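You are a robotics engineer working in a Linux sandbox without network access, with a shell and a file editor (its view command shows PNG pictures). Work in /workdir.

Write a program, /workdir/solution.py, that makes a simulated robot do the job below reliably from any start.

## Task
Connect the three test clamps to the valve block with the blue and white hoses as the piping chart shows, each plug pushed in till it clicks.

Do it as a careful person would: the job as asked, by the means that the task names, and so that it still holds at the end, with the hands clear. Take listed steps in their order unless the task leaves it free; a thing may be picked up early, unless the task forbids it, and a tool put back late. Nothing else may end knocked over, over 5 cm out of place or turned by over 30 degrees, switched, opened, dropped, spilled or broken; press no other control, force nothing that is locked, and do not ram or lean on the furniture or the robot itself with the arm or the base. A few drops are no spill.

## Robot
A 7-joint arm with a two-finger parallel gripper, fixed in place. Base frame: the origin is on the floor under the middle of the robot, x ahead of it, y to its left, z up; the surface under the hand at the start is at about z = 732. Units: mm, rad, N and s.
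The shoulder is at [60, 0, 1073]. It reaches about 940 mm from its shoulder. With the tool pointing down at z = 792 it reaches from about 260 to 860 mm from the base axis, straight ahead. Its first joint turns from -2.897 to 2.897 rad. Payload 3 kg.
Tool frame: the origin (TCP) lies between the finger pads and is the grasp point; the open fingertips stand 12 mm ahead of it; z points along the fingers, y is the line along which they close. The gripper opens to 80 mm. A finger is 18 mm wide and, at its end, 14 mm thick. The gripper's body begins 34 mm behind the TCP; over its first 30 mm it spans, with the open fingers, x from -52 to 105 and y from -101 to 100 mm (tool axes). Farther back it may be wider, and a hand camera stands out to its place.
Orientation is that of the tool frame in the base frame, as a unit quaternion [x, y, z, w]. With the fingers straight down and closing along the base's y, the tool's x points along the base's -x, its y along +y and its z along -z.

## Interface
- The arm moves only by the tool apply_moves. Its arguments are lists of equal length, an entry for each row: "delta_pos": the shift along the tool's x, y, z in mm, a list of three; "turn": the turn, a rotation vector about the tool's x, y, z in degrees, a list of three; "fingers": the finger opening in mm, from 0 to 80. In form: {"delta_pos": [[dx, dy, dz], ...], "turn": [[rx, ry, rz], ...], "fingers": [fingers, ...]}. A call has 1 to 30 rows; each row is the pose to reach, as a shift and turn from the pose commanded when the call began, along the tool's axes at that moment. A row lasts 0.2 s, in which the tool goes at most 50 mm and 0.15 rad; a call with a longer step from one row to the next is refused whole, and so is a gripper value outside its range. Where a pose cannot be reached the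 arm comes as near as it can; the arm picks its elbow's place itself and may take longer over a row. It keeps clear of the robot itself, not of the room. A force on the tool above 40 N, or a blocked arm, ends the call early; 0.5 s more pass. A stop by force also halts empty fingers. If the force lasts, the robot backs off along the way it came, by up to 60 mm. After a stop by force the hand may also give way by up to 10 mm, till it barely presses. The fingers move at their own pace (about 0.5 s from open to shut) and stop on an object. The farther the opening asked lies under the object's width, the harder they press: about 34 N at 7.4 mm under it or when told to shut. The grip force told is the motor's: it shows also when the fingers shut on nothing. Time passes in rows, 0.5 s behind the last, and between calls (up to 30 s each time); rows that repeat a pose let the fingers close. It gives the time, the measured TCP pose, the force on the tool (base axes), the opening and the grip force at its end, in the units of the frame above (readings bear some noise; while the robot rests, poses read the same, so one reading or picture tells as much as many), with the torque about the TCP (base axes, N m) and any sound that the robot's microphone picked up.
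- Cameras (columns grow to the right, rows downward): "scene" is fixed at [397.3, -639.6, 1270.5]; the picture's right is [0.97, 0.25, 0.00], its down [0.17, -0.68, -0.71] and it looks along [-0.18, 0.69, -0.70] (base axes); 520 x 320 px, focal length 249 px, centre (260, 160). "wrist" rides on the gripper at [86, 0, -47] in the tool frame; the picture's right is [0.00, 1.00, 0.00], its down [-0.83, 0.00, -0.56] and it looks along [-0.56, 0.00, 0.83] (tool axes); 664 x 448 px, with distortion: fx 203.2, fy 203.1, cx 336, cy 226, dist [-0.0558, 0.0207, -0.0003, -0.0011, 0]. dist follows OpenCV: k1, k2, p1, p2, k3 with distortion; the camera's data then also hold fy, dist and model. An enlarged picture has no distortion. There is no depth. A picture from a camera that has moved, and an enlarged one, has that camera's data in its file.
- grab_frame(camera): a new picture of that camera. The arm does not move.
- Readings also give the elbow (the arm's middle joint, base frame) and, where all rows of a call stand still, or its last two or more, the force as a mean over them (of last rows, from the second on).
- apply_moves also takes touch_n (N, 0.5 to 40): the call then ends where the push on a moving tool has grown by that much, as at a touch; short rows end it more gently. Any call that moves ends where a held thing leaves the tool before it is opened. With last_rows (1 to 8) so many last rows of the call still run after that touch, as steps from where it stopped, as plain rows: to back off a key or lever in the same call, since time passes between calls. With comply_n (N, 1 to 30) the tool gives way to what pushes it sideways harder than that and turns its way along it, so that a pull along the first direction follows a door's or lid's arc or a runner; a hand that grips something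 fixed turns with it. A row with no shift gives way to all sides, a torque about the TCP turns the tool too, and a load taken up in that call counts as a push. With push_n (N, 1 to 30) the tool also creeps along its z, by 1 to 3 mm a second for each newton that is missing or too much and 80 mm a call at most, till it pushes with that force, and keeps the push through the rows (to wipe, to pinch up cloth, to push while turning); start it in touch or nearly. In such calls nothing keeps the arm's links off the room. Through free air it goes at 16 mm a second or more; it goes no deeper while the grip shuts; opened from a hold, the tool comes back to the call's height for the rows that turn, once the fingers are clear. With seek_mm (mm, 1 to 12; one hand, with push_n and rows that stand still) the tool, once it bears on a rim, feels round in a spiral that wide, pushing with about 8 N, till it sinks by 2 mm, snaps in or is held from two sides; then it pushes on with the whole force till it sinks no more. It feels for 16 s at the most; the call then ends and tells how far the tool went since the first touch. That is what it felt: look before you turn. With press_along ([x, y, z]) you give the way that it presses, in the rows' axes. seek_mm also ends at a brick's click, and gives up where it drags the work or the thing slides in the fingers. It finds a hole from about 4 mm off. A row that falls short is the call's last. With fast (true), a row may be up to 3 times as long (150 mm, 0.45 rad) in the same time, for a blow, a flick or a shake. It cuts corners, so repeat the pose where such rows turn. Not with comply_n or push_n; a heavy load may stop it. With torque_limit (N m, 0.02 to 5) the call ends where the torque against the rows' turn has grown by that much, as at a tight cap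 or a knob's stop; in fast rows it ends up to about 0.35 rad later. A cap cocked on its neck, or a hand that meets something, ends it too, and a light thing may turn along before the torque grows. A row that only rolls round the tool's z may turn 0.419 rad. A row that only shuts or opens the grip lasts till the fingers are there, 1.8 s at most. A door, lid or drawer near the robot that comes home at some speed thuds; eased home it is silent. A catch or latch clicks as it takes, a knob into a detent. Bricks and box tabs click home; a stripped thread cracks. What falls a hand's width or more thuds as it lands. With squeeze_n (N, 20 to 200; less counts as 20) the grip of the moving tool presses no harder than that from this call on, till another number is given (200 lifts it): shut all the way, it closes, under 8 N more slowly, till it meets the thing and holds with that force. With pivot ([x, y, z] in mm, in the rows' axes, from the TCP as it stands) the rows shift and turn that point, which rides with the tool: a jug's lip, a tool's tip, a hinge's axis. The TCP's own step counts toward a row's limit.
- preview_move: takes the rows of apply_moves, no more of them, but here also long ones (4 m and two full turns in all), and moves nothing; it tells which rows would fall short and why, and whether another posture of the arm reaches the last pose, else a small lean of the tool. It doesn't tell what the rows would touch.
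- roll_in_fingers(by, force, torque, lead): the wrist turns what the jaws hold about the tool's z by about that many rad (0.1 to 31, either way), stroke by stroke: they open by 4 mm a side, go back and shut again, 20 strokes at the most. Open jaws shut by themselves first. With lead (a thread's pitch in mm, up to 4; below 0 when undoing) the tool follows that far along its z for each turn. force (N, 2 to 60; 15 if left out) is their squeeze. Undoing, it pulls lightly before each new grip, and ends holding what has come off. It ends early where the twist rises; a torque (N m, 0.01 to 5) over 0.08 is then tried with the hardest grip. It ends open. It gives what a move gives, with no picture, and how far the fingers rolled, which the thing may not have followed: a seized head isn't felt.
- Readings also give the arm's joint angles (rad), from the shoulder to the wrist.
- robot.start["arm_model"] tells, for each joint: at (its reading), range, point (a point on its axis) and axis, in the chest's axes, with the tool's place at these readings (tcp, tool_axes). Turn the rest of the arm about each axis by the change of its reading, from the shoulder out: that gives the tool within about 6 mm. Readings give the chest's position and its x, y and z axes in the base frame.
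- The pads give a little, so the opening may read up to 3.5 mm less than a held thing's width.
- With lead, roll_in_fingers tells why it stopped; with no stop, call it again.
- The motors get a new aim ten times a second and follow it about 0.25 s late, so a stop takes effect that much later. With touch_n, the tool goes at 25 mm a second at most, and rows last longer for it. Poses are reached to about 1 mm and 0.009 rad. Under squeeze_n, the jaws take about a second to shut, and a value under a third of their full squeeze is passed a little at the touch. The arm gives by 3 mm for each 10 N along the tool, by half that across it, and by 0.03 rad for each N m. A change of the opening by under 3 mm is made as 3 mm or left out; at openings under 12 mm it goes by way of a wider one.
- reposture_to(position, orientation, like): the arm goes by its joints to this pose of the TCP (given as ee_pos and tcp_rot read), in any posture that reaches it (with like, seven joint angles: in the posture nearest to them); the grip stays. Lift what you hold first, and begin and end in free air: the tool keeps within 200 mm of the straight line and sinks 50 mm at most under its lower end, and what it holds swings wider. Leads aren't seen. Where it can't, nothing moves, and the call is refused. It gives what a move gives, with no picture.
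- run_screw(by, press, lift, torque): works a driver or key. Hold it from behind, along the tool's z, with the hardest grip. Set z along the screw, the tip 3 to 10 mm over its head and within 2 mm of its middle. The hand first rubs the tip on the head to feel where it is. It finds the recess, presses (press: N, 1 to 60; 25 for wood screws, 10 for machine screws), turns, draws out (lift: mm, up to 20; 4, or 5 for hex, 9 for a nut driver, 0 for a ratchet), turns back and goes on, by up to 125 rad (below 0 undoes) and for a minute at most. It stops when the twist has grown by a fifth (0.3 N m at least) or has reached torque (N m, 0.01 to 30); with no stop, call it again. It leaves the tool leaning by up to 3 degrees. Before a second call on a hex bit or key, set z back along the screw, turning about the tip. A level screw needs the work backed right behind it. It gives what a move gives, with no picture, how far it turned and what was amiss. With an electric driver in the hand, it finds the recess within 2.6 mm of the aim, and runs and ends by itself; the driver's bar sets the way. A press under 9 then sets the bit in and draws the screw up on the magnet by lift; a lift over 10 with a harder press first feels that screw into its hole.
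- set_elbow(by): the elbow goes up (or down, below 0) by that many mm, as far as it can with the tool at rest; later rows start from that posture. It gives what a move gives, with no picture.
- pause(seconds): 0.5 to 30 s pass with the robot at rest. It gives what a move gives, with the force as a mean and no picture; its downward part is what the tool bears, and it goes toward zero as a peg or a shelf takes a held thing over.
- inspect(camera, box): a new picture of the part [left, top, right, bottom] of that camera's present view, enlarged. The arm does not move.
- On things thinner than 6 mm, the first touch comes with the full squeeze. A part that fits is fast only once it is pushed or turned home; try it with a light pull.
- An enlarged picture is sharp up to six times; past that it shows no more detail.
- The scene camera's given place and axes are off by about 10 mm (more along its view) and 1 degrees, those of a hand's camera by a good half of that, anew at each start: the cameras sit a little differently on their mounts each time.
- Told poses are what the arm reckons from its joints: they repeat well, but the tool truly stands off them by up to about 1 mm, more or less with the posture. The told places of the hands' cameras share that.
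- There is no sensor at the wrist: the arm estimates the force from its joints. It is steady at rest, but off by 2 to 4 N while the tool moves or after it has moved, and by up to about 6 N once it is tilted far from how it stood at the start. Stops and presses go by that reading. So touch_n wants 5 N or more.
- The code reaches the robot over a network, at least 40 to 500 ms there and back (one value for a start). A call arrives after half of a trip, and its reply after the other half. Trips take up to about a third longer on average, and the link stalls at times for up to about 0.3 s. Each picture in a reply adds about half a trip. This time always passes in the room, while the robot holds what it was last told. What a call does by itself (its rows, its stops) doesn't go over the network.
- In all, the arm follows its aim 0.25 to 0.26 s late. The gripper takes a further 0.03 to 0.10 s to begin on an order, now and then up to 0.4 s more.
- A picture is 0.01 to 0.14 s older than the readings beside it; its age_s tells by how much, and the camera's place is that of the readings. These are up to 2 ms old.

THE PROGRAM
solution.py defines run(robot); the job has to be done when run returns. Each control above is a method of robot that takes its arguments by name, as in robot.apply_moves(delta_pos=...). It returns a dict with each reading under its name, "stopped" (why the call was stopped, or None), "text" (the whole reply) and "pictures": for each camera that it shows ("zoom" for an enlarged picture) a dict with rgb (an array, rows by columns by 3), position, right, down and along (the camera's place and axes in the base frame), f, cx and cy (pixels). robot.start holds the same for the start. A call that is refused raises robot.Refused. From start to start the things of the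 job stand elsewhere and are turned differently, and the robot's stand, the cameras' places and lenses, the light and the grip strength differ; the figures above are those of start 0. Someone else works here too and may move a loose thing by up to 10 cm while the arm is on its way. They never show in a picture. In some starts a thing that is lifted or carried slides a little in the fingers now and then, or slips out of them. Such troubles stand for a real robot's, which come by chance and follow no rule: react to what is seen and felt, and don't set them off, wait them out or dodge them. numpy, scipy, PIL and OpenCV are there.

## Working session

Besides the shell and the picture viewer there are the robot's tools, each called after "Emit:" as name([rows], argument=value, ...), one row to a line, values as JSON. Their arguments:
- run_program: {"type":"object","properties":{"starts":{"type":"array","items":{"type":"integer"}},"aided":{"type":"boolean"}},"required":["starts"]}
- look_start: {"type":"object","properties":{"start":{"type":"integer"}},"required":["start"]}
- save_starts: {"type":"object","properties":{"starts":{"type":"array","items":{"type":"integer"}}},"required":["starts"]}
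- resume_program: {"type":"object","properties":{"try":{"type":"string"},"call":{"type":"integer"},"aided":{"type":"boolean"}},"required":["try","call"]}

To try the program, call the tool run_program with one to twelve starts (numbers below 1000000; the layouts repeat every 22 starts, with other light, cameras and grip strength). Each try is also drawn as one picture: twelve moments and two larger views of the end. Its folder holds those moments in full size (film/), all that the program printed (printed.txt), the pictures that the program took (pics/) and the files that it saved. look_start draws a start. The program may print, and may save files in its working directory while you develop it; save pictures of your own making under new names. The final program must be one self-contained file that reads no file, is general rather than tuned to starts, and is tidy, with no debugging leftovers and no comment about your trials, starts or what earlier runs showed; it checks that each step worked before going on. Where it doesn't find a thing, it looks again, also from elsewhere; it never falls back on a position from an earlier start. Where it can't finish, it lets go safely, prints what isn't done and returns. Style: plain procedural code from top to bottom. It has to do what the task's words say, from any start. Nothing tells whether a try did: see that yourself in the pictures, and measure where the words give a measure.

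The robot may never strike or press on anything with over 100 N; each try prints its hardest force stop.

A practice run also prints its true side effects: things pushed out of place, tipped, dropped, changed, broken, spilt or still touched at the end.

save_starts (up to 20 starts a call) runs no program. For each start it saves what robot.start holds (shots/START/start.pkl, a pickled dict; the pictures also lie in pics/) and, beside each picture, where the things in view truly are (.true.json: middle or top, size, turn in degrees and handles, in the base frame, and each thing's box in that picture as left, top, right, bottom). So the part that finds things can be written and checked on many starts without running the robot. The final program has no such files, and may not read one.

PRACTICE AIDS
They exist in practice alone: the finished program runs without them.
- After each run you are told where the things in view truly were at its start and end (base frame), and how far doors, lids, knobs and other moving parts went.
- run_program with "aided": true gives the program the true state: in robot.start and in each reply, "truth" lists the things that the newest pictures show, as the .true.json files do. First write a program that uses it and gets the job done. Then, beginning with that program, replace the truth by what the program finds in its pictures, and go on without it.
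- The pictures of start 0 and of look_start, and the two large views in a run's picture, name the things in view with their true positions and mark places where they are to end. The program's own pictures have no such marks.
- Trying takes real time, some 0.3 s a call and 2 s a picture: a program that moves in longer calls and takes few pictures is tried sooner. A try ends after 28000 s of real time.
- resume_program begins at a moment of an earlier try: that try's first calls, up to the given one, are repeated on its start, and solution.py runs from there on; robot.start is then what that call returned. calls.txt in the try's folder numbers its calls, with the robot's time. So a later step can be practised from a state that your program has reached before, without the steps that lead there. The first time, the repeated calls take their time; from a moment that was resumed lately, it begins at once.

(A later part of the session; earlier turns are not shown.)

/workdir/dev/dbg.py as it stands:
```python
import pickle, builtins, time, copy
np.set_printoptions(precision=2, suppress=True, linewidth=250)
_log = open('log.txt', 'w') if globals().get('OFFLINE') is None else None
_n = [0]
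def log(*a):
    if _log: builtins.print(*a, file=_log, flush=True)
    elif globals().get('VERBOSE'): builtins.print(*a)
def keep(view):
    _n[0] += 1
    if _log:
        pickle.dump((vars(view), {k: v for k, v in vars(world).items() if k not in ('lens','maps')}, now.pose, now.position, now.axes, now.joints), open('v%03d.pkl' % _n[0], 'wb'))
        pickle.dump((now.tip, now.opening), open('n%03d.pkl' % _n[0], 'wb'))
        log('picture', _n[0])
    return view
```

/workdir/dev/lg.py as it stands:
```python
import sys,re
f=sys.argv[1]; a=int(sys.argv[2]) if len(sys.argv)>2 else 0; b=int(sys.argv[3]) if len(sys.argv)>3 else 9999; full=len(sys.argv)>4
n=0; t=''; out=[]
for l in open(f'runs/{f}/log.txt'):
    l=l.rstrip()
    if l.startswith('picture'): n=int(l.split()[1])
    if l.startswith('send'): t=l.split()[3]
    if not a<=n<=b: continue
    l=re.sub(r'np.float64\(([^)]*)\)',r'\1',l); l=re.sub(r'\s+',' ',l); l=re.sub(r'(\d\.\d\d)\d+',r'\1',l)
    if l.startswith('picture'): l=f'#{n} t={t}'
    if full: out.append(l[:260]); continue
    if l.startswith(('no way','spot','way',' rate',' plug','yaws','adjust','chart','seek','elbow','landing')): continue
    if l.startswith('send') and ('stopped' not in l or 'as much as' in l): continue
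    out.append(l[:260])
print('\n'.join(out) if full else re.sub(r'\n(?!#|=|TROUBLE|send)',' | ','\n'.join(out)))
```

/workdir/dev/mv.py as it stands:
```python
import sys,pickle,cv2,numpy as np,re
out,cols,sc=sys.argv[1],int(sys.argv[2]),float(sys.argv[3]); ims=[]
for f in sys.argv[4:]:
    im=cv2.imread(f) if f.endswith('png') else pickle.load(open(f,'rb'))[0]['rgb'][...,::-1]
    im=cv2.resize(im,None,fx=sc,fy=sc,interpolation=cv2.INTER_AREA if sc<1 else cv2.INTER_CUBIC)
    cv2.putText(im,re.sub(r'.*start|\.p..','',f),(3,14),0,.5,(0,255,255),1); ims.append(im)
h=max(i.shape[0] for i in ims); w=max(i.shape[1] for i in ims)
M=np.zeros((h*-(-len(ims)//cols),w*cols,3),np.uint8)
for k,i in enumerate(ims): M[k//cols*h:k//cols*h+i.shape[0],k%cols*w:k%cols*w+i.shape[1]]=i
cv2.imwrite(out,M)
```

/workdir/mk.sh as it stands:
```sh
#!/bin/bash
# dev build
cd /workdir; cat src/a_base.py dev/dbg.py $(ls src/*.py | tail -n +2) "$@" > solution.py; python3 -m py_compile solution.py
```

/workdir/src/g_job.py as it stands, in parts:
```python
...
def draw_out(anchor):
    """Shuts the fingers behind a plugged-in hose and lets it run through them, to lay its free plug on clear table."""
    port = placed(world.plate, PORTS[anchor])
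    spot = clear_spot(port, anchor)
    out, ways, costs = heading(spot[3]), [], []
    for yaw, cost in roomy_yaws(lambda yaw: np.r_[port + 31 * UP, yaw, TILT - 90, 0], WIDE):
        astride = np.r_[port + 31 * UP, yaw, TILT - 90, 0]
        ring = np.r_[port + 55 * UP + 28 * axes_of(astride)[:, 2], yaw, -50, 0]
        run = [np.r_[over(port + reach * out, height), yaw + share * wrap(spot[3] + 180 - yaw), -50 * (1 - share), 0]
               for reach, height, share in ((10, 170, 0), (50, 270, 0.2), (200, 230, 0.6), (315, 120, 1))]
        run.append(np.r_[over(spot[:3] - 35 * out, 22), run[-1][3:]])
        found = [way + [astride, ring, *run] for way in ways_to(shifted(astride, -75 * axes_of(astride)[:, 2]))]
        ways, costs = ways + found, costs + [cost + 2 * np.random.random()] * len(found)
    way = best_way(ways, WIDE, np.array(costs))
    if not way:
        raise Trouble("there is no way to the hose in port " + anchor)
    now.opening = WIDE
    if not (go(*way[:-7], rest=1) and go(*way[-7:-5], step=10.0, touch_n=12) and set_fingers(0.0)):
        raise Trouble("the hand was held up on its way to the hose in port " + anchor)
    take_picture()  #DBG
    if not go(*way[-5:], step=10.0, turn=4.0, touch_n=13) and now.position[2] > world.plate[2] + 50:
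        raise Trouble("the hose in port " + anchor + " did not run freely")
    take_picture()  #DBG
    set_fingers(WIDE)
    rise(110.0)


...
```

Emit:
resume_program(try="runs/021_start5", call=36)

```text
start 5: the program crashed; ended at 108 s after 8 calls; force stops 0; side effects: blue line is still touched; picture: runs/024_start5/film.png
truly, at the start (base frame, mm): blue test hose middle [523.0, 298.0, 724.0]; blue hose plug middle [577.0, 259.0, 728.0], turned -161.0 degrees; blue hose plug middle [587.0, 218.0, 728.0], turned -168.0 degrees; blue test hose middle [362.0, 516.0, 724.0]; blue hose plug middle [468.0, 557.0, 728.0], turned -170.0 degrees; blue hose plug middle [475.0, 515.0, 728.0], turned -171.0 degrees; blue test hose middle [344.0, -205.0, 724.0]; blue hose plug middle [457.0, -208.0, 728.0], turned 168.0 degrees; blue hose plug middle [449.0, -249.0, 728.0], turned 168.0 degrees; white test hose middle [471.0, 469.0, 724.0]; white hose plug middle [587.0, 451.0, 728.0], turned 142.0 degrees; white hose plug middle [561.0, 418.0, 728.0], turned 141.0 degrees; white test hose middle [474.0, -103.0, 724.0]; white hose plug middle [583.0, -76.0, 728.0], turned 152.0 degrees; white hose plug middle [562.0, -112.0, 728.0], turned 148.0 degrees; white test hose middle [326.0, -391.0, 724.0]
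truly, at the end (base frame, mm): blue test hose middle [523.0, 298.0, 724.0]; blue hose plug middle [577.0, 259.0, 728.0], turned -161.0 degrees; blue hose plug middle [587.0, 218.0, 728.0], turned -168.0 degrees; blue test hose middle [445.0, 268.0, 918.0]; blue hose plug middle [471.0, 225.0, 784.0], turned -102.0 degrees; blue hose plug middle [430.0, 308.0, 829.0], turned -167.0 degrees; blue test hose middle [344.0, -205.0, 724.0]; blue hose plug middle [449.0, -249.0, 728.0], turned 168.0 degrees; white test hose middle [471.0, 469.0, 724.0]; white hose plug middle [587.0, 451.0, 728.0], turned 142.0 degrees; white hose plug middle [561.0, 418.0, 728.0], turned 141.0 degrees; white test hose middle [474.0, -103.0, 724.0]; white hose plug middle [583.0, -76.0, 728.0], turned 152.0 degrees; white hose plug middle [562.0, -112.0, 728.0], turned 148.0 degrees; white test hose middle [326.0, -391.0, 724.0]; white hose plug middle [424.0, -334.0, 728.0], turned -160.0 degrees
Traceback (most recent call last):
  File "solution.py", line 1174, in run
    world.loose=[]; survey(1,0); draw_out("1A"); log(seen_from(world.plate,world.laid)); maps=survey(1,0); choose_grip(maps,free_end(maps,"blue","1A"))
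                                 ~~~~~~~~^^^^^^
  File "solution.py", line 957, in draw_out
    raise Trouble("the hose in port " + anchor + " did not run freely")
<run_path>.Trouble: the hose in port 1A did not run freely
```

```bash
cd /workdir && python3 dev/lg.py 024_start5 0 9 f | cut -c1-190; python3 dev/mv.py v/a.png 4 0.55 runs/024_start5/v00?.pkl
```

```text
way 0 of 12 cost 0.0 step 0.01 margin 1.42 ends [0.3 0.26 0.38 1.57 0.14 1.62 0.66]
send 11 t 85.9 to [ 496.66 370.58 1125.52 179.98 22. 0. ] err [ 1.34 0.12 -0.62] F [-0.89 1.08 -0.55] w 29.4 q [0.29 0.27 0.38 1.57 0.14 1.63 0.66]
#1 t=85.9
 plug white [198.27 337.22 8. ] yaw -40 score 3.1 len 375 True inf
 plug white [172.51 304.16 8. ] yaw -40 score 3.0 len 375 True inf
 plug blue [202.98 124.33 8. ] yaw 14 score 2.9 len 365 True 275.0
 plug blue [192.83 165.09 8. ] yaw 14 score 2.8 len 395 False 75.0
 plug blue [-43.1 322.21 8. ] yaw 148 score 2.7 len 365 True 258.33
spot [-80. 330. 16.3] 0.51
yaws [[250.0, 8.8, 0.2], [235.0, 7.0, 2.3], [210.0, 7.4, 3.0], [300.0, 7.4, 3.0]]
way 4 of 84 cost 6.8 step 0.37 margin 0.30 ends [ 0.84 0.54 0.08 2.36 -0.18 0.25 -1.11]
send 23 t 93.3 to [454.12 176.21 859.66 249.98 -43. 0. ] err [-0.02 0.09 0.04] F [-1. 0.98 1.57] w 39.3 q [ 0.53 0.09 -0.19 2.65 1.78 0.58 -2.54]
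send 10 t 97.7 to [478.17 242.21 808.33 249.98 -50. 0. ] err [ 0.53 -0.01 -0.83] F [-1.7 -0.1 0.8] w 39.3 q [ 0.55 0.35 -0.13 2.48 2.06 0.72 -2.74]
send 3 t 99.2 to [478.17 242.21 808.33 249.98 -50. 0. ] err [ 0.53 -0.01 -0.83] F [-1.6 -0.11 0.82] w 0.0 q [ 0.55 0.35 -0.13 2.48 2.06 0.72 -2.74]
#2 t=99.2
send 30 t 108.1 to [388.16 341.31 965.81 274.96 -27.5 0. ] err [ 54.14 -74.21 20.59] F [ 1.9 -0.9 -9.1] w 0.0 q [ 0.57 -0.21 -0.03 2.64 1.2 0.55 -1.89] stopped in row 21: the force on the to
```

View /workdir/v/a.png

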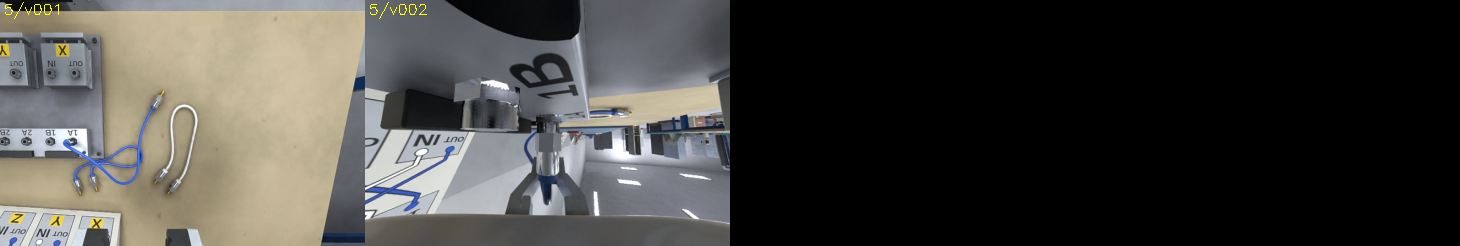

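```bash
cd /workdir && python3 - <<'E'
s=open('src/g_job.py').read()
s=s.replace("((10, 170, 0), (50, 270, 0.2), (200, 230, 0.6), (315, 120, 1))","((25, 160, 0), (110, 205, 0.3), (210, 190, 0.7), (315, 110, 1))")
s=s.replace("turn=4.0, touch_n=13) and now","turn=4.0, touch_n=17) and now")
open('src/g_job.py','w').write(s)
E
python3 dev/resume.py 021_start5 11 'world.loose=[]; survey(1,0); draw_out("1A"); log(seen_from(world.plate,world.laid)); maps=survey(1,0); choose_grip(maps,free_end(maps,"blue","1A"))'
```

```text
36 81.8 s inspect
```

Emit:
resume_program(try="runs/021_start5", call=36)

```text
start 5: the program ran to its end; ended at 134 s after 14 calls; force stops 0; side effects: none; picture: runs/025_start5/film.png
truly, at the start (base frame, mm): blue test hose middle [523.0, 298.0, 724.0]; blue hose plug middle [577.0, 259.0, 728.0], turned -161.0 degrees; blue hose plug middle [587.0, 218.0, 728.0], turned -168.0 degrees; blue test hose middle [362.0, 516.0, 724.0]; blue hose plug middle [468.0, 557.0, 728.0], turned -170.0 degrees; blue hose plug middle [475.0, 515.0, 728.0], turned -171.0 degrees; blue test hose middle [344.0, -205.0, 724.0]; blue hose plug middle [457.0, -208.0, 728.0], turned 168.0 degrees; blue hose plug middle [449.0, -249.0, 728.0], turned 168.0 degrees; white test hose middle [471.0, 469.0, 724.0]; white hose plug middle [587.0, 451.0, 728.0], turned 142.0 degrees; white hose plug middle [561.0, 418.0, 728.0], turned 141.0 degrees; white test hose middle [474.0, -103.0, 724.0]; white hose plug middle [583.0, -76.0, 728.0], turned 152.0 degrees; white hose plug middle [562.0, -112.0, 728.0], turned 148.0 degrees; white test hose middle [326.0, -391.0, 724.0]
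truly, at the end (base frame, mm): blue test hose middle [523.0, 298.0, 724.0]; blue hose plug middle [577.0, 259.0, 728.0], turned -161.0 degrees; blue hose plug middle [587.0, 218.0, 728.0], turned -168.0 degrees; blue test hose middle [444.0, 348.0, 769.0]; blue hose plug middle [472.0, 225.0, 783.0], turned -101.0 degrees; blue hose plug middle [314.0, 455.0, 728.0], turned 54.0 degrees; blue test hose middle [344.0, -205.0, 724.0]; blue hose plug middle [457.0, -208.0, 728.0], turned 168.0 degrees; blue hose plug middle [449.0, -249.0, 728.0], turned 168.0 degrees; white test hose middle [471.0, 469.0, 724.0]; white hose plug middle [587.0, 451.0, 728.0], turned 142.0 degrees; white hose plug middle [561.0, 418.0, 728.0], turned 141.0 degrees; white test hose middle [474.0, -103.0, 724.0]; white hose plug middle [583.0, -76.0, 728.0], turned 152.0 degrees; white hose plug middle [562.0, -112.0, 728.0], turned 148.0 degrees; white test hose middle [326.0, -391.0, 724.0]
```

```bash
cd /workdir && python3 dev/lg.py 025_start5 2 9 f | cut -c1-170; python3 dev/mv.py v/a.png 4 0.55 runs/025_start5/v00?.pkl
```

```text
#2 t=99.1
send 30 t 111.3 to [345.34 401.35 905.09 290.03 -13.93 0. ] err [ 0.66 -0.65 -0.59] F [ 1.5 -2. -1. ] w 0.0 q [ 0.81 0.08 0.13 2.5 0.44 0.47 -1.36]
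send 27 t 122.1 to [345.01 401.82 742.81 305.5 0. 0. ] err [ 0.29 -0.22 0.39] F [-2.2 1. 0.6] w 0.0 q [ 0.89 0.54 0.05 2.36 -0.08 0.24 -1.18]
#3 t=122.1
send 3 t 123.7 to [345.01 401.82 742.81 305.5 0. 0. ] err [ 0.39 0.08 -0.41] F [-1.83 0.91 0.48] w 39.0 q [ 0.89 0.54 0.05 2.36 -0.08 0.24 -1.18]
send 10 t 128.1 to [345.01 401.82 830.81 305.5 0. 0. ] err [-0.01 -0.02 -0.41] F [-1.5 -1.5 -2. ] w 39.0 q [ 0.88 0.29 0.07 2.42 -0.04 0.43 -1.21]
[-102.36 361.34 16.3 ]
way 0 of 24 cost 1.8 step 0.14 margin 0.62 ends [ 0.82 0.25 -0.23 1.57 0.27 1.65 0.57]
send 22 t 133.4 to [ 496.66 370.58 1125.52 179.98 22. 0. ] err [ 0.74 -0.18 -0.32] F [-2.13 0.17 -1.05] w 39.0 q [ 0.77 0.25 -0.17 1.57 0.26 1.64 0.57]
#4 t=133.4
 plug white [198.25 337.16 8. ] yaw -40 score 3.0 len 375 True inf
 plug white [172.41 304.05 8. ] yaw -40 score 3.0 len 370 True inf
 plug blue [203.11 124.26 8. ] yaw 14 score 2.9 len 365 True 363.33
 plug blue [193.02 165.09 8. ] yaw 14 score 2.8 len 325 True 366.66
 plug blue [-108.56 368.37 8. ] yaw 144 score 2.6 len 360 False inf
doubts [0.09 1.2 1.2 ]
 rate [-108.56 368.37 8. ] 0 room 46.7 clutter 0.00 0
 rate [-108.56 368.37 8. ] -14 room 48.1 clutter 0.00 0
 rate [-108.56 368.37 8. ] 14 room 47.8 clutter 0.00 0
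 rate [-108.56 368.37 8. ] -28 room 55.7 clutter 0.00 0
 rate [-108.56 368.37 8. ] 28 room 54.7 clutter 0.00 0
way 8 of 24 cost 1.2 step 0.11 margin 0.87 ends [0.82 0.69 0.02 2.08 1.15 0.91 0.47]
```

View /workdir/v/a.png

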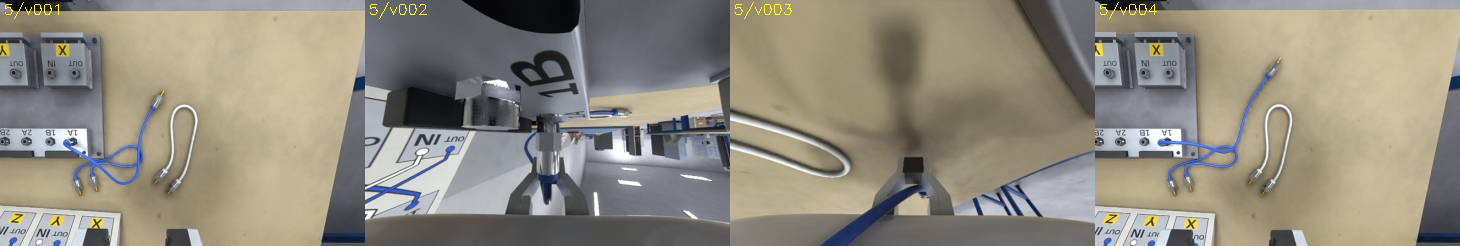

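```bash
cd /workdir && wc -l src/*.py dev/dbg.py && cat mk.sh && cat src/a_base.py src/b_cam.py
```

```text
  145 src/a_base.py
   77 src/b_cam.py
   92 src/c_plate.py
   32 src/d_chart.py
  118 src/d_hose.py
   32 src/d_tip.py
   95 src/e_arm.py
  123 src/f_plan.py
  437 src/g_job.py
   14 dev/dbg.py
 1165 total
#!/bin/bash
# dev build
cd /workdir; cat src/a_base.py dev/dbg.py $(ls src/*.py | tail -n +2) "$@" > solution.py; python3 -m py_compile solution.py
"""Connects three test clamps to a valve block with six hoses, as the piping chart shows.

Lengths are in mm. A pose is [x, y, z, yaw, pitch, roll] with angles in degrees: with pitch and roll zero the
fingers point down and the hand camera stands out towards the yaw; a positive pitch swings the fingers that way too.
"""
from itertools import combinations
from types import SimpleNamespace

import cv2
import numpy as np
from scipy import ndimage
from scipy.optimize import least_squares, linear_sum_assignment
from scipy.spatial import KDTree
from scipy.spatial.transform import Rotation

UP = np.array([0.0, 0.0, 1.0])
TABLE_GUESS = 725.0

# The test plate in its own frame: x from the clamps to the valve block, y to the left, z above the table.
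VALVE_PORTS = {name: np.array([67.0, y, 53.0]) for name, y in
               zip(("1A", "1B", "2A", "2B", "3A", "3B"), (124, 76, 24, -24, -76, -124))}
CLAMP_PORTS = {name: np.array([-67.0, y, 64.0]) for name, y in
               zip(("X OUT", "X IN", "Y OUT", "Y IN", "Z OUT", "Z IN"), (142, 94, 24, -24, -94, -142))}
PORTS = {**VALVE_PORTS, **CLAMP_PORTS}
CLAMP_LABEL, CLAMP_PITCH = (-110.0, 0.0, 51.0), 118.0

# The chart is an A3 sheet that leans back. Places on it are (up the sheet, to the left of its middle).
CHART_SIZE, CHART_SLOPE = (300.0, 420.0), np.radians(60)
CHART_LABEL, CHART_PITCH = (32.3, 59.4), 97.2
CHART_VALVE_Y, CHART_CLAMP_Y = (162, 122.5, 79.6, 40, -3.2, -42.7), (176.3, 137, 79.4, 40, -18, -57.3)
CHART_LINE = (209.6, 185.0, 113.0, 89.0)    # a line's dot at the valve, its two bends and its dot at the clamp

# A plug, measured back from its tip: the brass nose, the hexagon, the round barrel and the collar end here.
NOSE, HEXAGON, BARREL, COLLAR = 13.0, 25.0, 40.0, 45.0
PLUG_RADIUS, HOSE_LENGTH, NOSE_SHOWN = 8.0, 365.0, 14.2

# A lying plug is taken by its barrel with the hand pitched by TILT, so that a quarter turn sets it upright.
GRIP_BACK, GRIP_ABOVE, TILT = 38.5, 8.3, 47.0
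OPEN, WIDE = 29.0, 39.0
# In the tool's axes: the way a held plug points, its side, and the way from it to the hand camera.
PLUG_AXES = Rotation.from_euler("y", -TILT, degrees=True).as_matrix().T * [[1], [1], [-1]]

now = SimpleNamespace()      # the robot, its newest readings and what it was last told
world = SimpleNamespace()    # what has been found out about the scene


class Trouble(Exception):
    """A step did not work out."""


# ---------------------------------------------------------------- geometry

def unit(v):
    v = np.asarray(v, float)
    return v / np.maximum(np.linalg.norm(v, axis=-1, keepdims=True), 1e-9)


def heading(degrees):
    a = np.radians(degrees)
    return np.stack([np.cos(a), np.sin(a), np.zeros_like(a)], -1)


def azimuth(v):
    return np.degrees(np.arctan2(v[..., 1], v[..., 0]))


def wrap(degrees):
    return (degrees + 180.0) % 360.0 - 180.0


def axes_of(poses):
    angles = np.asarray(poses, float)[..., [3, 5, 4]] + [0, 180, 0]
    turns = Rotation.from_euler("ZXY", angles.reshape(-1, 3), degrees=True)
    return turns.as_matrix().reshape(angles.shape + (3,))


def pose_of(position, axes):
    yaw, roll, pitch = Rotation.from_matrix(axes @ np.diag([1.0, -1.0, -1.0])).as_euler("ZXY", degrees=True)
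    return np.r_[position, yaw, -pitch, roll]


def placed(frame, points):
    """Points of a frame (x, y, z, yaw) that stands on the table, in the base frame."""
    return np.asarray(points, float) @ Rotation.from_euler("z", frame[3], degrees=True).as_matrix().T + frame[:3]


def seen_from(frame, points):
    return (np.asarray(points, float) - frame[:3]) @ Rotation.from_euler("z", frame[3], degrees=True).as_matrix()


# ---------------------------------------------------------------- talking to the robot

def note(reply):
    now.reply = reply
    now.position = np.array(reply["ee_pos"], float)
    now.axes = Rotation.from_quat(reply["tcp_rot"]).as_matrix()
    now.joints = np.array(reply["joint angles"], float)
    now.force = np.array(reply.get("mean force", reply["force"]), float)
    now.width = reply["gripper_width"]
    now.heard += str(reply.get("heard", ""))
    if reply["stopped"]:
        now.pose = pose_of(now.position, now.axes)
    return reply


def steps_along(way, step=40.0, turn=8.0):
    """Rows from the first pose of a way through the others, each yaw reached the short way round."""
    rows = []
    for a, b in zip(way, way[1:]):
        change = np.asarray(b, float) - a
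        change[3] = wrap(change[3])
        count = int(np.ceil(max(np.linalg.norm(change[:3]) / step, np.linalg.norm(change[3:]) / turn, 1)))
        rows += [a + change * k / count for k in range(1, count + 1)]
    return np.array(rows)


def send(rows, **options):
    """Runs rows of poses; tells whether they ran to their end."""
    rows = np.asarray(rows, float)
    for first in range(0, len(rows), 30):
        part = rows[first:first + 30]
        origin, axes = now.pose[:3], axes_of(now.pose)
        now.pose = part[-1].copy()
        reply = note(now.robot.apply_moves(
            delta_pos=((part[:, :3] - origin) @ axes).tolist(),
            turn=Rotation.from_matrix(axes.T @ axes_of(part)).as_rotvec(degrees=True).tolist(),
            fingers=[now.opening] * len(part), **options))
        log("send", len(part), "t", reply["clock"], "to", part[-1], "err", now.position - part[-1, :3], "F", now.force, "w", now.width, "q", now.joints, reply["stopped"] or "", reply.get("heard", ""))  #DBG
        if reply["stopped"]:
            return False
    return True


def go(*way, step=40.0, turn=8.0, rest=0, **options):
    rows = steps_along([now.pose, *way], step, turn)
    return send(np.r_[rows, np.repeat(rows[-1:], rest, 0)], **options)


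def shifted(pose, by):
    return np.r_[pose[:3] + by, pose[3:]]


def set_fingers(opening):
    now.opening = opening
    return send([now.pose] * 3)


# ---------------------------------------------------------------- pictures

def camera_of(picture):
    return SimpleNamespace(
        rgb=picture["rgb"], told_place=np.array(picture["position"], float),
        told_axes=np.column_stack([picture["right"], picture["down"], picture["along"]]),
        focal=np.array([picture["f"], picture.get("fy", picture["f"])]),
        centre=np.array([picture["cx"], picture["cy"]]), dist=picture.get("dist"))


def true_pose(view, mount=None):
    """Place and axes of the hand camera, allowing for how it sits on its mount."""
    mount = world.mount if mount is None else mount
    return view.told_place + view.told_axes @ mount[:3], view.told_axes @ Rotation.from_rotvec(mount[3:]).as_matrix()


def project(view, points, mount=None):
    place, axes = true_pose(view, mount)
    local = (np.asarray(points, float) - place) @ axes
    xy = local[..., :2] / np.maximum(local[..., 2:], 1.0)
    if view.dist is not None:
        r2 = np.minimum((xy ** 2).sum(-1, keepdims=True), 4.0)
        xy = xy * (1 + view.dist[0] * r2 + view.dist[1] * r2 ** 2)
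    return view.centre + view.focal * xy


def top_view(view, origin, yaw, size, scale):
    """The picture laid flat on a level plane: rows run along the yaw, columns to its left. Also each pixel's place."""
    along, across = ((np.arange(int(s * scale)) - (int(s * scale) - 1) / 2) / scale for s in size)
    places = origin + along[:, None, None] * heading(yaw) + across[None, :, None] * heading(yaw + 90.0)
    return sample(view, places), places


def sample(view, places):
    pixels = (project(view, places) - 0.5).astype(np.float32)
    return cv2.remap(view.rgb, pixels[..., 0], pixels[..., 1], cv2.INTER_LINEAR).astype(np.float32)


def hand_camera(position, axes):
    return SimpleNamespace(**{**vars(world.lens), "told_place": position + axes @ world.lens.told_place,
                              "told_axes": axes @ world.lens.told_axes})


def take_picture(points=None):
    """A picture of the hand camera: the whole view, or enlarged to take in the given points."""
    if points is None:
        return keep(camera_of(now.robot.grab_frame(camera="wrist")["pictures"]["wrist"]))  #DBG
        return camera_of(now.robot.grab_frame(camera="wrist")["pictures"]["wrist"])
    pixels = project(hand_camera(now.position, now.axes), points)
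    limit = np.array(world.lens.rgb.shape[1::-1])
    low, high = np.clip(pixels.min(0), 0, limit - 20), np.clip(pixels.max(0), 20, limit)
    box = [int(v) for v in (*low, *np.maximum(high, low + 20))]
    return keep(camera_of(now.robot.inspect(camera="wrist", box=box)["pictures"]["zoom"]))  #DBG
    return camera_of(now.robot.inspect(camera="wrist", box=box)["pictures"]["zoom"])


def viewing_pose(place, yaw, pitch):
    """The pose that puts the hand camera at a place; at a pitch of 34 it looks straight down."""
    pose = np.array([0, 0, 0, yaw, pitch, 0.0])
    pose[:3] = place - axes_of(pose) @ world.lens.told_place
    return pose


def corners(x, y, z):
    return np.array([[a, b, c] for a in x for b in y for c in z], float)


def blobs(mask, places, scale):
    """Centre, area and places of each patch of a mask."""
    labels, count = ndimage.label(mask)
    found = []
    for k, box in enumerate(ndimage.find_objects(labels), 1):
        points = places[box][labels[box] == k]
        found.append((points.mean(0), len(points) / scale ** 2, points))
    return found
```

```bash
cd /workdir && cat src/e_arm.py src/f_plan.py
```

```text
# ---------------------------------------------------------------- the arm and what it must keep clear of

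def learn_arm(start):
    model, chest = start["arm_model"], np.array(start["chest position"])
    axes = unit(model["axis"])
    world.arm = SimpleNamespace(
        at=np.array(model["at"]), low=np.array(model["range"])[:, 0], high=np.array(model["range"])[:, 1],
        points=np.array(model["point"]) + chest, axes=axes, cross=np.array([np.cross(np.eye(3), a) for a in axes]),
        tcp=np.array(model["tcp"]) + chest, tool=Rotation.from_matrix(np.array(model["tool_axes"]).T).as_matrix())


def forward(joints):
    """For many postures: the tool's place and axes, and each joint's place and axis."""
    arm = world.arm
    turn, shift = np.tile(np.eye(3), (len(joints), 1, 1)), np.zeros((len(joints), 3))
    points, axes = [], []
    for j in range(7):
        points.append(turn @ arm.points[j] + shift)
        axes.append(turn @ arm.axes[j])
        angle = (joints[:, j] - arm.at[j])[:, None, None]
        turn = turn @ (np.eye(3) + np.sin(angle) * arm.cross[j] + (1 - np.cos(angle)) * (arm.cross[j] @ arm.cross[j]))
        shift = points[-1] - turn @ arm.points[j]
    return turn @ arm.tcp + shift, turn @ arm.tool, np.stack(points, 1), np.stack(axes, 1)


def track(joints, position, axes, rounds):
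    """Follows tool poses by the least joint motion, as the robot does. Also gives the miss, in radians or 300 mm."""
    for _ in range(rounds):
        tcp, tool, points, joint_axes = forward(joints)
        miss = np.c_[(position - tcp) / 300, Rotation.from_matrix(axes @ tool.swapaxes(1, 2)).as_rotvec()]
        slope = np.concatenate([np.cross(joint_axes, tcp[:, None] - points) / 300, joint_axes], 2)
        change = (slope @ np.linalg.solve(slope.swapaxes(1, 2) @ slope + 1e-3 * np.eye(6), miss[..., None]))[..., 0]
        change *= np.minimum(1, 0.4 / np.abs(change).max(1, keepdims=True).clip(1e-9))
        joints = np.clip(joints + change, world.arm.low, world.arm.high)
    return joints, np.linalg.norm(miss, axis=1)


def hand_points(opening):
    """Points on the outside of the hand, in the tool's axes."""
    across = np.linspace(-101, 101, 15)
    return np.vstack([
        corners((-20, 0, 20), across, (-35,)), corners((-30, 30), across, (-60, -100)),
        corners((-52, -38), (-16, 0, 16), (-47, -65, -82)),
        [(x, y, z) for x, z in ((97, -51), (111, -71), (78, -66), (55, -80)) for y in (-13, 0, 13)],
        corners((-9, 9), np.outer((-1, 1), opening / 2 + np.array([0, 14])).ravel(), (12, -6)),
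        corners((-10, 10), (-opening / 2 - 24, opening / 2 + 24), (-28,))])


def plate_boxes():
    boxes = [((-165, -187, 0), (112, 187, 10)), ((39, -154, 0), (100, 154, 40)), ((87, -140, 0), (101, 140, 53))]
    boxes += [((-156, y - 44, 0), (-45, y + 44, 51)) for y in (-CLAMP_PITCH, 0, CLAMP_PITCH)]
    boxes += [(port * (1, 1, 0) - (9, 9, 0), port + (9, 9, 33 * (name in world.plugged))) for name, port in PORTS.items()]
    return np.array(boxes, float)


def room_at(points):
    """How far points are from the test plate and from the chart."""
    boxes, local = plate_boxes().astype(np.float32), seen_from(world.plate, points).astype(np.float32)
    room = np.full(local.shape[:-1], np.inf, np.float32)
    for low, high in boxes:
        beyond = np.maximum(low - local, local - high)
        room = np.minimum(room, np.linalg.norm(np.maximum(beyond, 0), axis=-1) + np.minimum(beyond.max(-1), 0))
    x, y, z = np.moveaxis(seen_from(world.chart, points), -1, 0)
    over_face, top = z * np.cos(CHART_SLOPE) - x * np.sin(CHART_SLOPE), on_chart(CHART_SIZE[0], 0.0)
    return np.minimum(room, np.max([over_face, np.abs(y) - CHART_SIZE[1] / 2, z - top[2], x - top[0] - 60], 0) - 5)


def hand_room(poses, opening):
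    """For many poses: how far the hand and the wrist's lower end stay from the test plate and the chart."""
    poses = np.asarray(poses, float)
    axes = axes_of(poses).swapaxes(1, 2)
    hand = poses[:, None, :3] + hand_points(opening) @ axes
    wrist = poses[:, None, :3] + corners((0,), (0,), (-135, -165, -195, -225)) @ axes
    return np.minimum(room_at(hand).min(1), room_at(wrist).min(1) - 50)


def arm_room(joints):
    points = forward(joints)[2]
    links = points[:, None, 4] + np.linspace(0, 1, 6)[:, None] * (points[:, 3] - points[:, 4])[:, None]
    return np.minimum(room_at(links), links[..., 2] - world.plate[2]).min(1) - 70


def rehearse(ways, joints):
    """Plays ways through on the arm model: the postures along each, and its worst miss."""
    rows = [steps_along(way, 45.0, 9.0) for way in ways]
    length = max(len(r) for r in rows)
    rows = np.array([np.r_[r, np.repeat(r[-1:], length - len(r), 0)] for r in rows])
    axes, postures, worst = axes_of(rows), [np.broadcast_to(joints, (len(ways), 7))], 0
    for k in range(length):
        posture, miss = track(postures[-1], rows[:, k, :3], axes[:, k], 3)
        postures.append(posture)
        worst = np.maximum(worst, miss)
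    return rows, np.stack(postures, 1), worst


# ---------------------------------------------------------------- choosing ways

def swings(start, *places, end):
    """Ways from a pose by some places to another: turning round either side, with yaw and pitch early or late."""
    path = np.array([start[:3], *places, end[:3]])
    marks = np.cumsum(np.r_[0, np.linalg.norm(np.diff(path, axis=0), axis=1) + 1])
    shares = np.union1d(marks / marks[-1], np.linspace(0, 1, 7))
    track_of_tcp = [np.interp(shares, marks / marks[-1], column) for column in path.T]
    short = wrap(end[3] - start[3])
    return [list(np.column_stack(track_of_tcp + [start[3] + np.interp(shares, turning, (0, swing)),
                                                 np.interp(shares, tilting, (start[4], end[4])), start[5] * (1 - shares)]))
            for swing in (short, short - np.copysign(360, short)) if abs(swing) < 330
            for turning in ((0, 1), (0, 1 / 2), (1 / 3, 1))
            for tilting in ((0, 1), (0, 1 / 3), (1 / 3, 2 / 3), (2 / 3, 1))]


def best_way(ways, opening, extra=0.0):
    """The way that the arm follows most easily and clear of everything, or None."""
    if not ways:
        return None
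    rows, postures, miss = rehearse([[now.pose, *way] for way in ways], now.joints)
    margin = np.minimum(postures - world.arm.low, world.arm.high - postures).min(2)
    steps = np.abs(np.diff(postures, axis=1)).max(2)
    costs = extra + steps.sum(1) + 20 * ramp(steps.max(1), 0.4, 1.0) + 8 * ramp(margin[:, -1], 0.3, 0) + 4 * ramp(margin.min(1), 0.2, 0)
    costs += 10 * ramp(np.abs(postures[..., 2]).max(1), 0.8, 1.6)
    for k in np.argsort(costs):
        if miss[k] > 0.025 or postures[k, :, 3].min() < min(0.55, now.joints[3] - 0.05):
            continue
        room = hand_room(rows[k], opening)
        if room[2:].min() > min(2.0, room[0] - 1) and room[-1] > 2 and arm_room(postures[k]).min() > 0:
            log("way", k, "of", len(ways), "cost %.1f" % costs[k], "step %.2f" % steps[k].max(), "margin %.2f" % margin[k].min(), "ends", postures[k, -1])  #DBG
            return ways[k]
    log("no way", "miss", miss.min(), [(round(hand_room(rows[k], opening).min()), round(arm_room(postures[k]).min()), postures[k, :, 3].min().round(2)) for k in np.flatnonzero(miss < 0.025)[:5]])  #DBG
    return None


def over(place, height):
    return np.r_[place[:2], world.plate[2] + height]


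def in_reach(place):
    """A place to pass through, drawn in towards the robot where the arm would be stretched."""
    limit = np.interp(place[2] - world.plate[2], (150, 280, 450, 600), (800, 740, 670, 560))
    return np.r_[place[:2] * min(1.0, limit / np.linalg.norm(place[:2])), place[2]]


def ways_to(pose, height=270.0):
    """Ways that rise, swing over at a height above the table and sink to a pose."""
    start, end = (np.r_[p[:2], max(p[2], world.plate[2] + min(height, 110.0)), p[3:]] for p in (now.pose, pose))
    tops = [p[:3] if p[2] > world.plate[2] + height - 5 else in_reach(over(p, height)) for p in (start, end)]
    return [way + [pose] for way in swings(start, *tops, end=end)]


def look_down_from(x, y, height):
    """Brings the camera over a spot of the plate's frame, or as near to that as the arm reaches, with the elbow up."""
    spot = placed(world.plate, (x, y, height))
    back = max(0.0, np.linalg.norm(spot[:2]) - 600)
    pose = viewing_pose(spot - back * heading(azimuth(spot)), world.plate[3] + 180, 22 - back / 8)
    way = best_way(ways_to(pose), now.opening)
    if way and not go(*way, rest=1):
        raise Trouble("the hand was held up on its way")
    if not way or abs(now.joints[2]) > 0.45:
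        upright = np.r_[np.radians(azimuth(pose)), 0.3, 0, 1.5, 0, 1.5, np.radians(azimuth(pose) - world.plate[3])]
        note(now.robot.reposture_to(position=pose[:3].tolist(), orientation=Rotation.from_matrix(axes_of(pose)).as_quat().tolist(),
                                    like=track(upright[None], pose[:3], axes_of(pose), 12)[0][0].tolist()))
        now.pose = pose_of(now.position, now.axes)
        log("elbow", now.reply["clock"], now.joints, now.position - pose[:3], now.reply["stopped"])  #DBG


def rise(height, *way):
    """Lifts the hand out from among the hoses. Where one has caught on it, slackens it and draws the hand from under it."""
    way, ahead = [now.pose, *way], False
    for _ in range(8):
        if way[-1][2] < world.plate[2] + height:
            way.append(np.r_[over(way[-1], height), way[-1][3:]])
        if go(*way, step=10.0, turn=4.0, touch_n=11):
            return
        taut = np.r_[note(now.robot.pause(seconds=0.5))["force"], now.reply["ft_torque"]]
        go(shifted(now.pose, 15 * unit(taut[:3])), rest=2)
        pull, twist = np.split(taut - np.r_[now.force, now.reply["ft_torque"]], 2)
        lever = 1000 * np.cross(pull, twist) / (pull @ pull)
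        lever = (lever - pull * lever[2] / min(pull[2], -1.0)) * (1, 1, 0)
        back, side = heading(now.pose[3]), heading(now.pose[3] + 90)
        log("HOOKED", taut, pull, twist, lever @ back, lever @ side)  #DBG
        if np.linalg.norm(pull) < 2.5:
            way = [now.pose]
        elif pull[2] > -0.4 * np.linalg.norm(pull):
            way = [shifted(now.pose, 25 * unit(pull) + 15 * UP)]
        elif abs(lever @ side) > max(70, lever @ back):
            way = [shifted(now.pose, -70 * unit(lever) + 10 * UP)]
        elif not ahead and (lever @ back > 50 or now.pose[4] > -5):
            way, ahead = [shifted(now.pose, -70 * back + 15 * UP)], True
        else:
            way, ahead = [np.r_[now.pose[:3] + 15 * back, now.pose[3], 5, 0], np.r_[now.pose[:3] + 45 * back + 20 * UP, now.pose[3], 15, 0]], False
    raise Trouble("the hand is caught in a hose")


def grip_pose(plug, skew=0.0):
    return np.r_[back_from_tip(plug, GRIP_BACK + abs(skew) / 20) + GRIP_ABOVE * UP, plug.yaw + skew, TILT, 0.0]


def plugging_pose(port, yaw, depth, rock=0.0):
    """The pose in which the held plug stands upright, or rocked by some degrees, with its tip at a depth in a port."""
    pose = np.array([0, 0, 0, yaw, TILT - 90.0 - now.lean + rock, 0])
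    pose[:3] = placed(world.plate, PORTS[port]) - depth * UP - axes_of(pose) @ now.tip
    return pose


def roomy_yaws(pose_at, opening, away_from=None):
    """Yaws at which the hand has room in the pose that goes with them, each with a cost."""
    sides = np.arange(170.0, 331.0, 5.0)
    room = hand_room([pose_at(world.plate[3] + side) for side in sides], opening)
    costs = 8 * ramp(room, 8, 2) + np.abs(sides - 255) / 20
    if away_from is not None:
        costs += 4 * ramp(np.abs(wrap(world.plate[3] + sides - away_from)), 80, 20)
    chosen = []
    for k in np.argsort(costs):
        if room[k] > 2 and len(chosen) < 4 and all(abs(sides[k] - sides[other]) > 12 for other in chosen):
            chosen.append(k)
    log("yaws", np.array([(sides[k], room[k], costs[k]) for k in chosen]).round(1).tolist())  #DBG
    return [(world.plate[3] + sides[k], costs[k]) for k in chosen]
```

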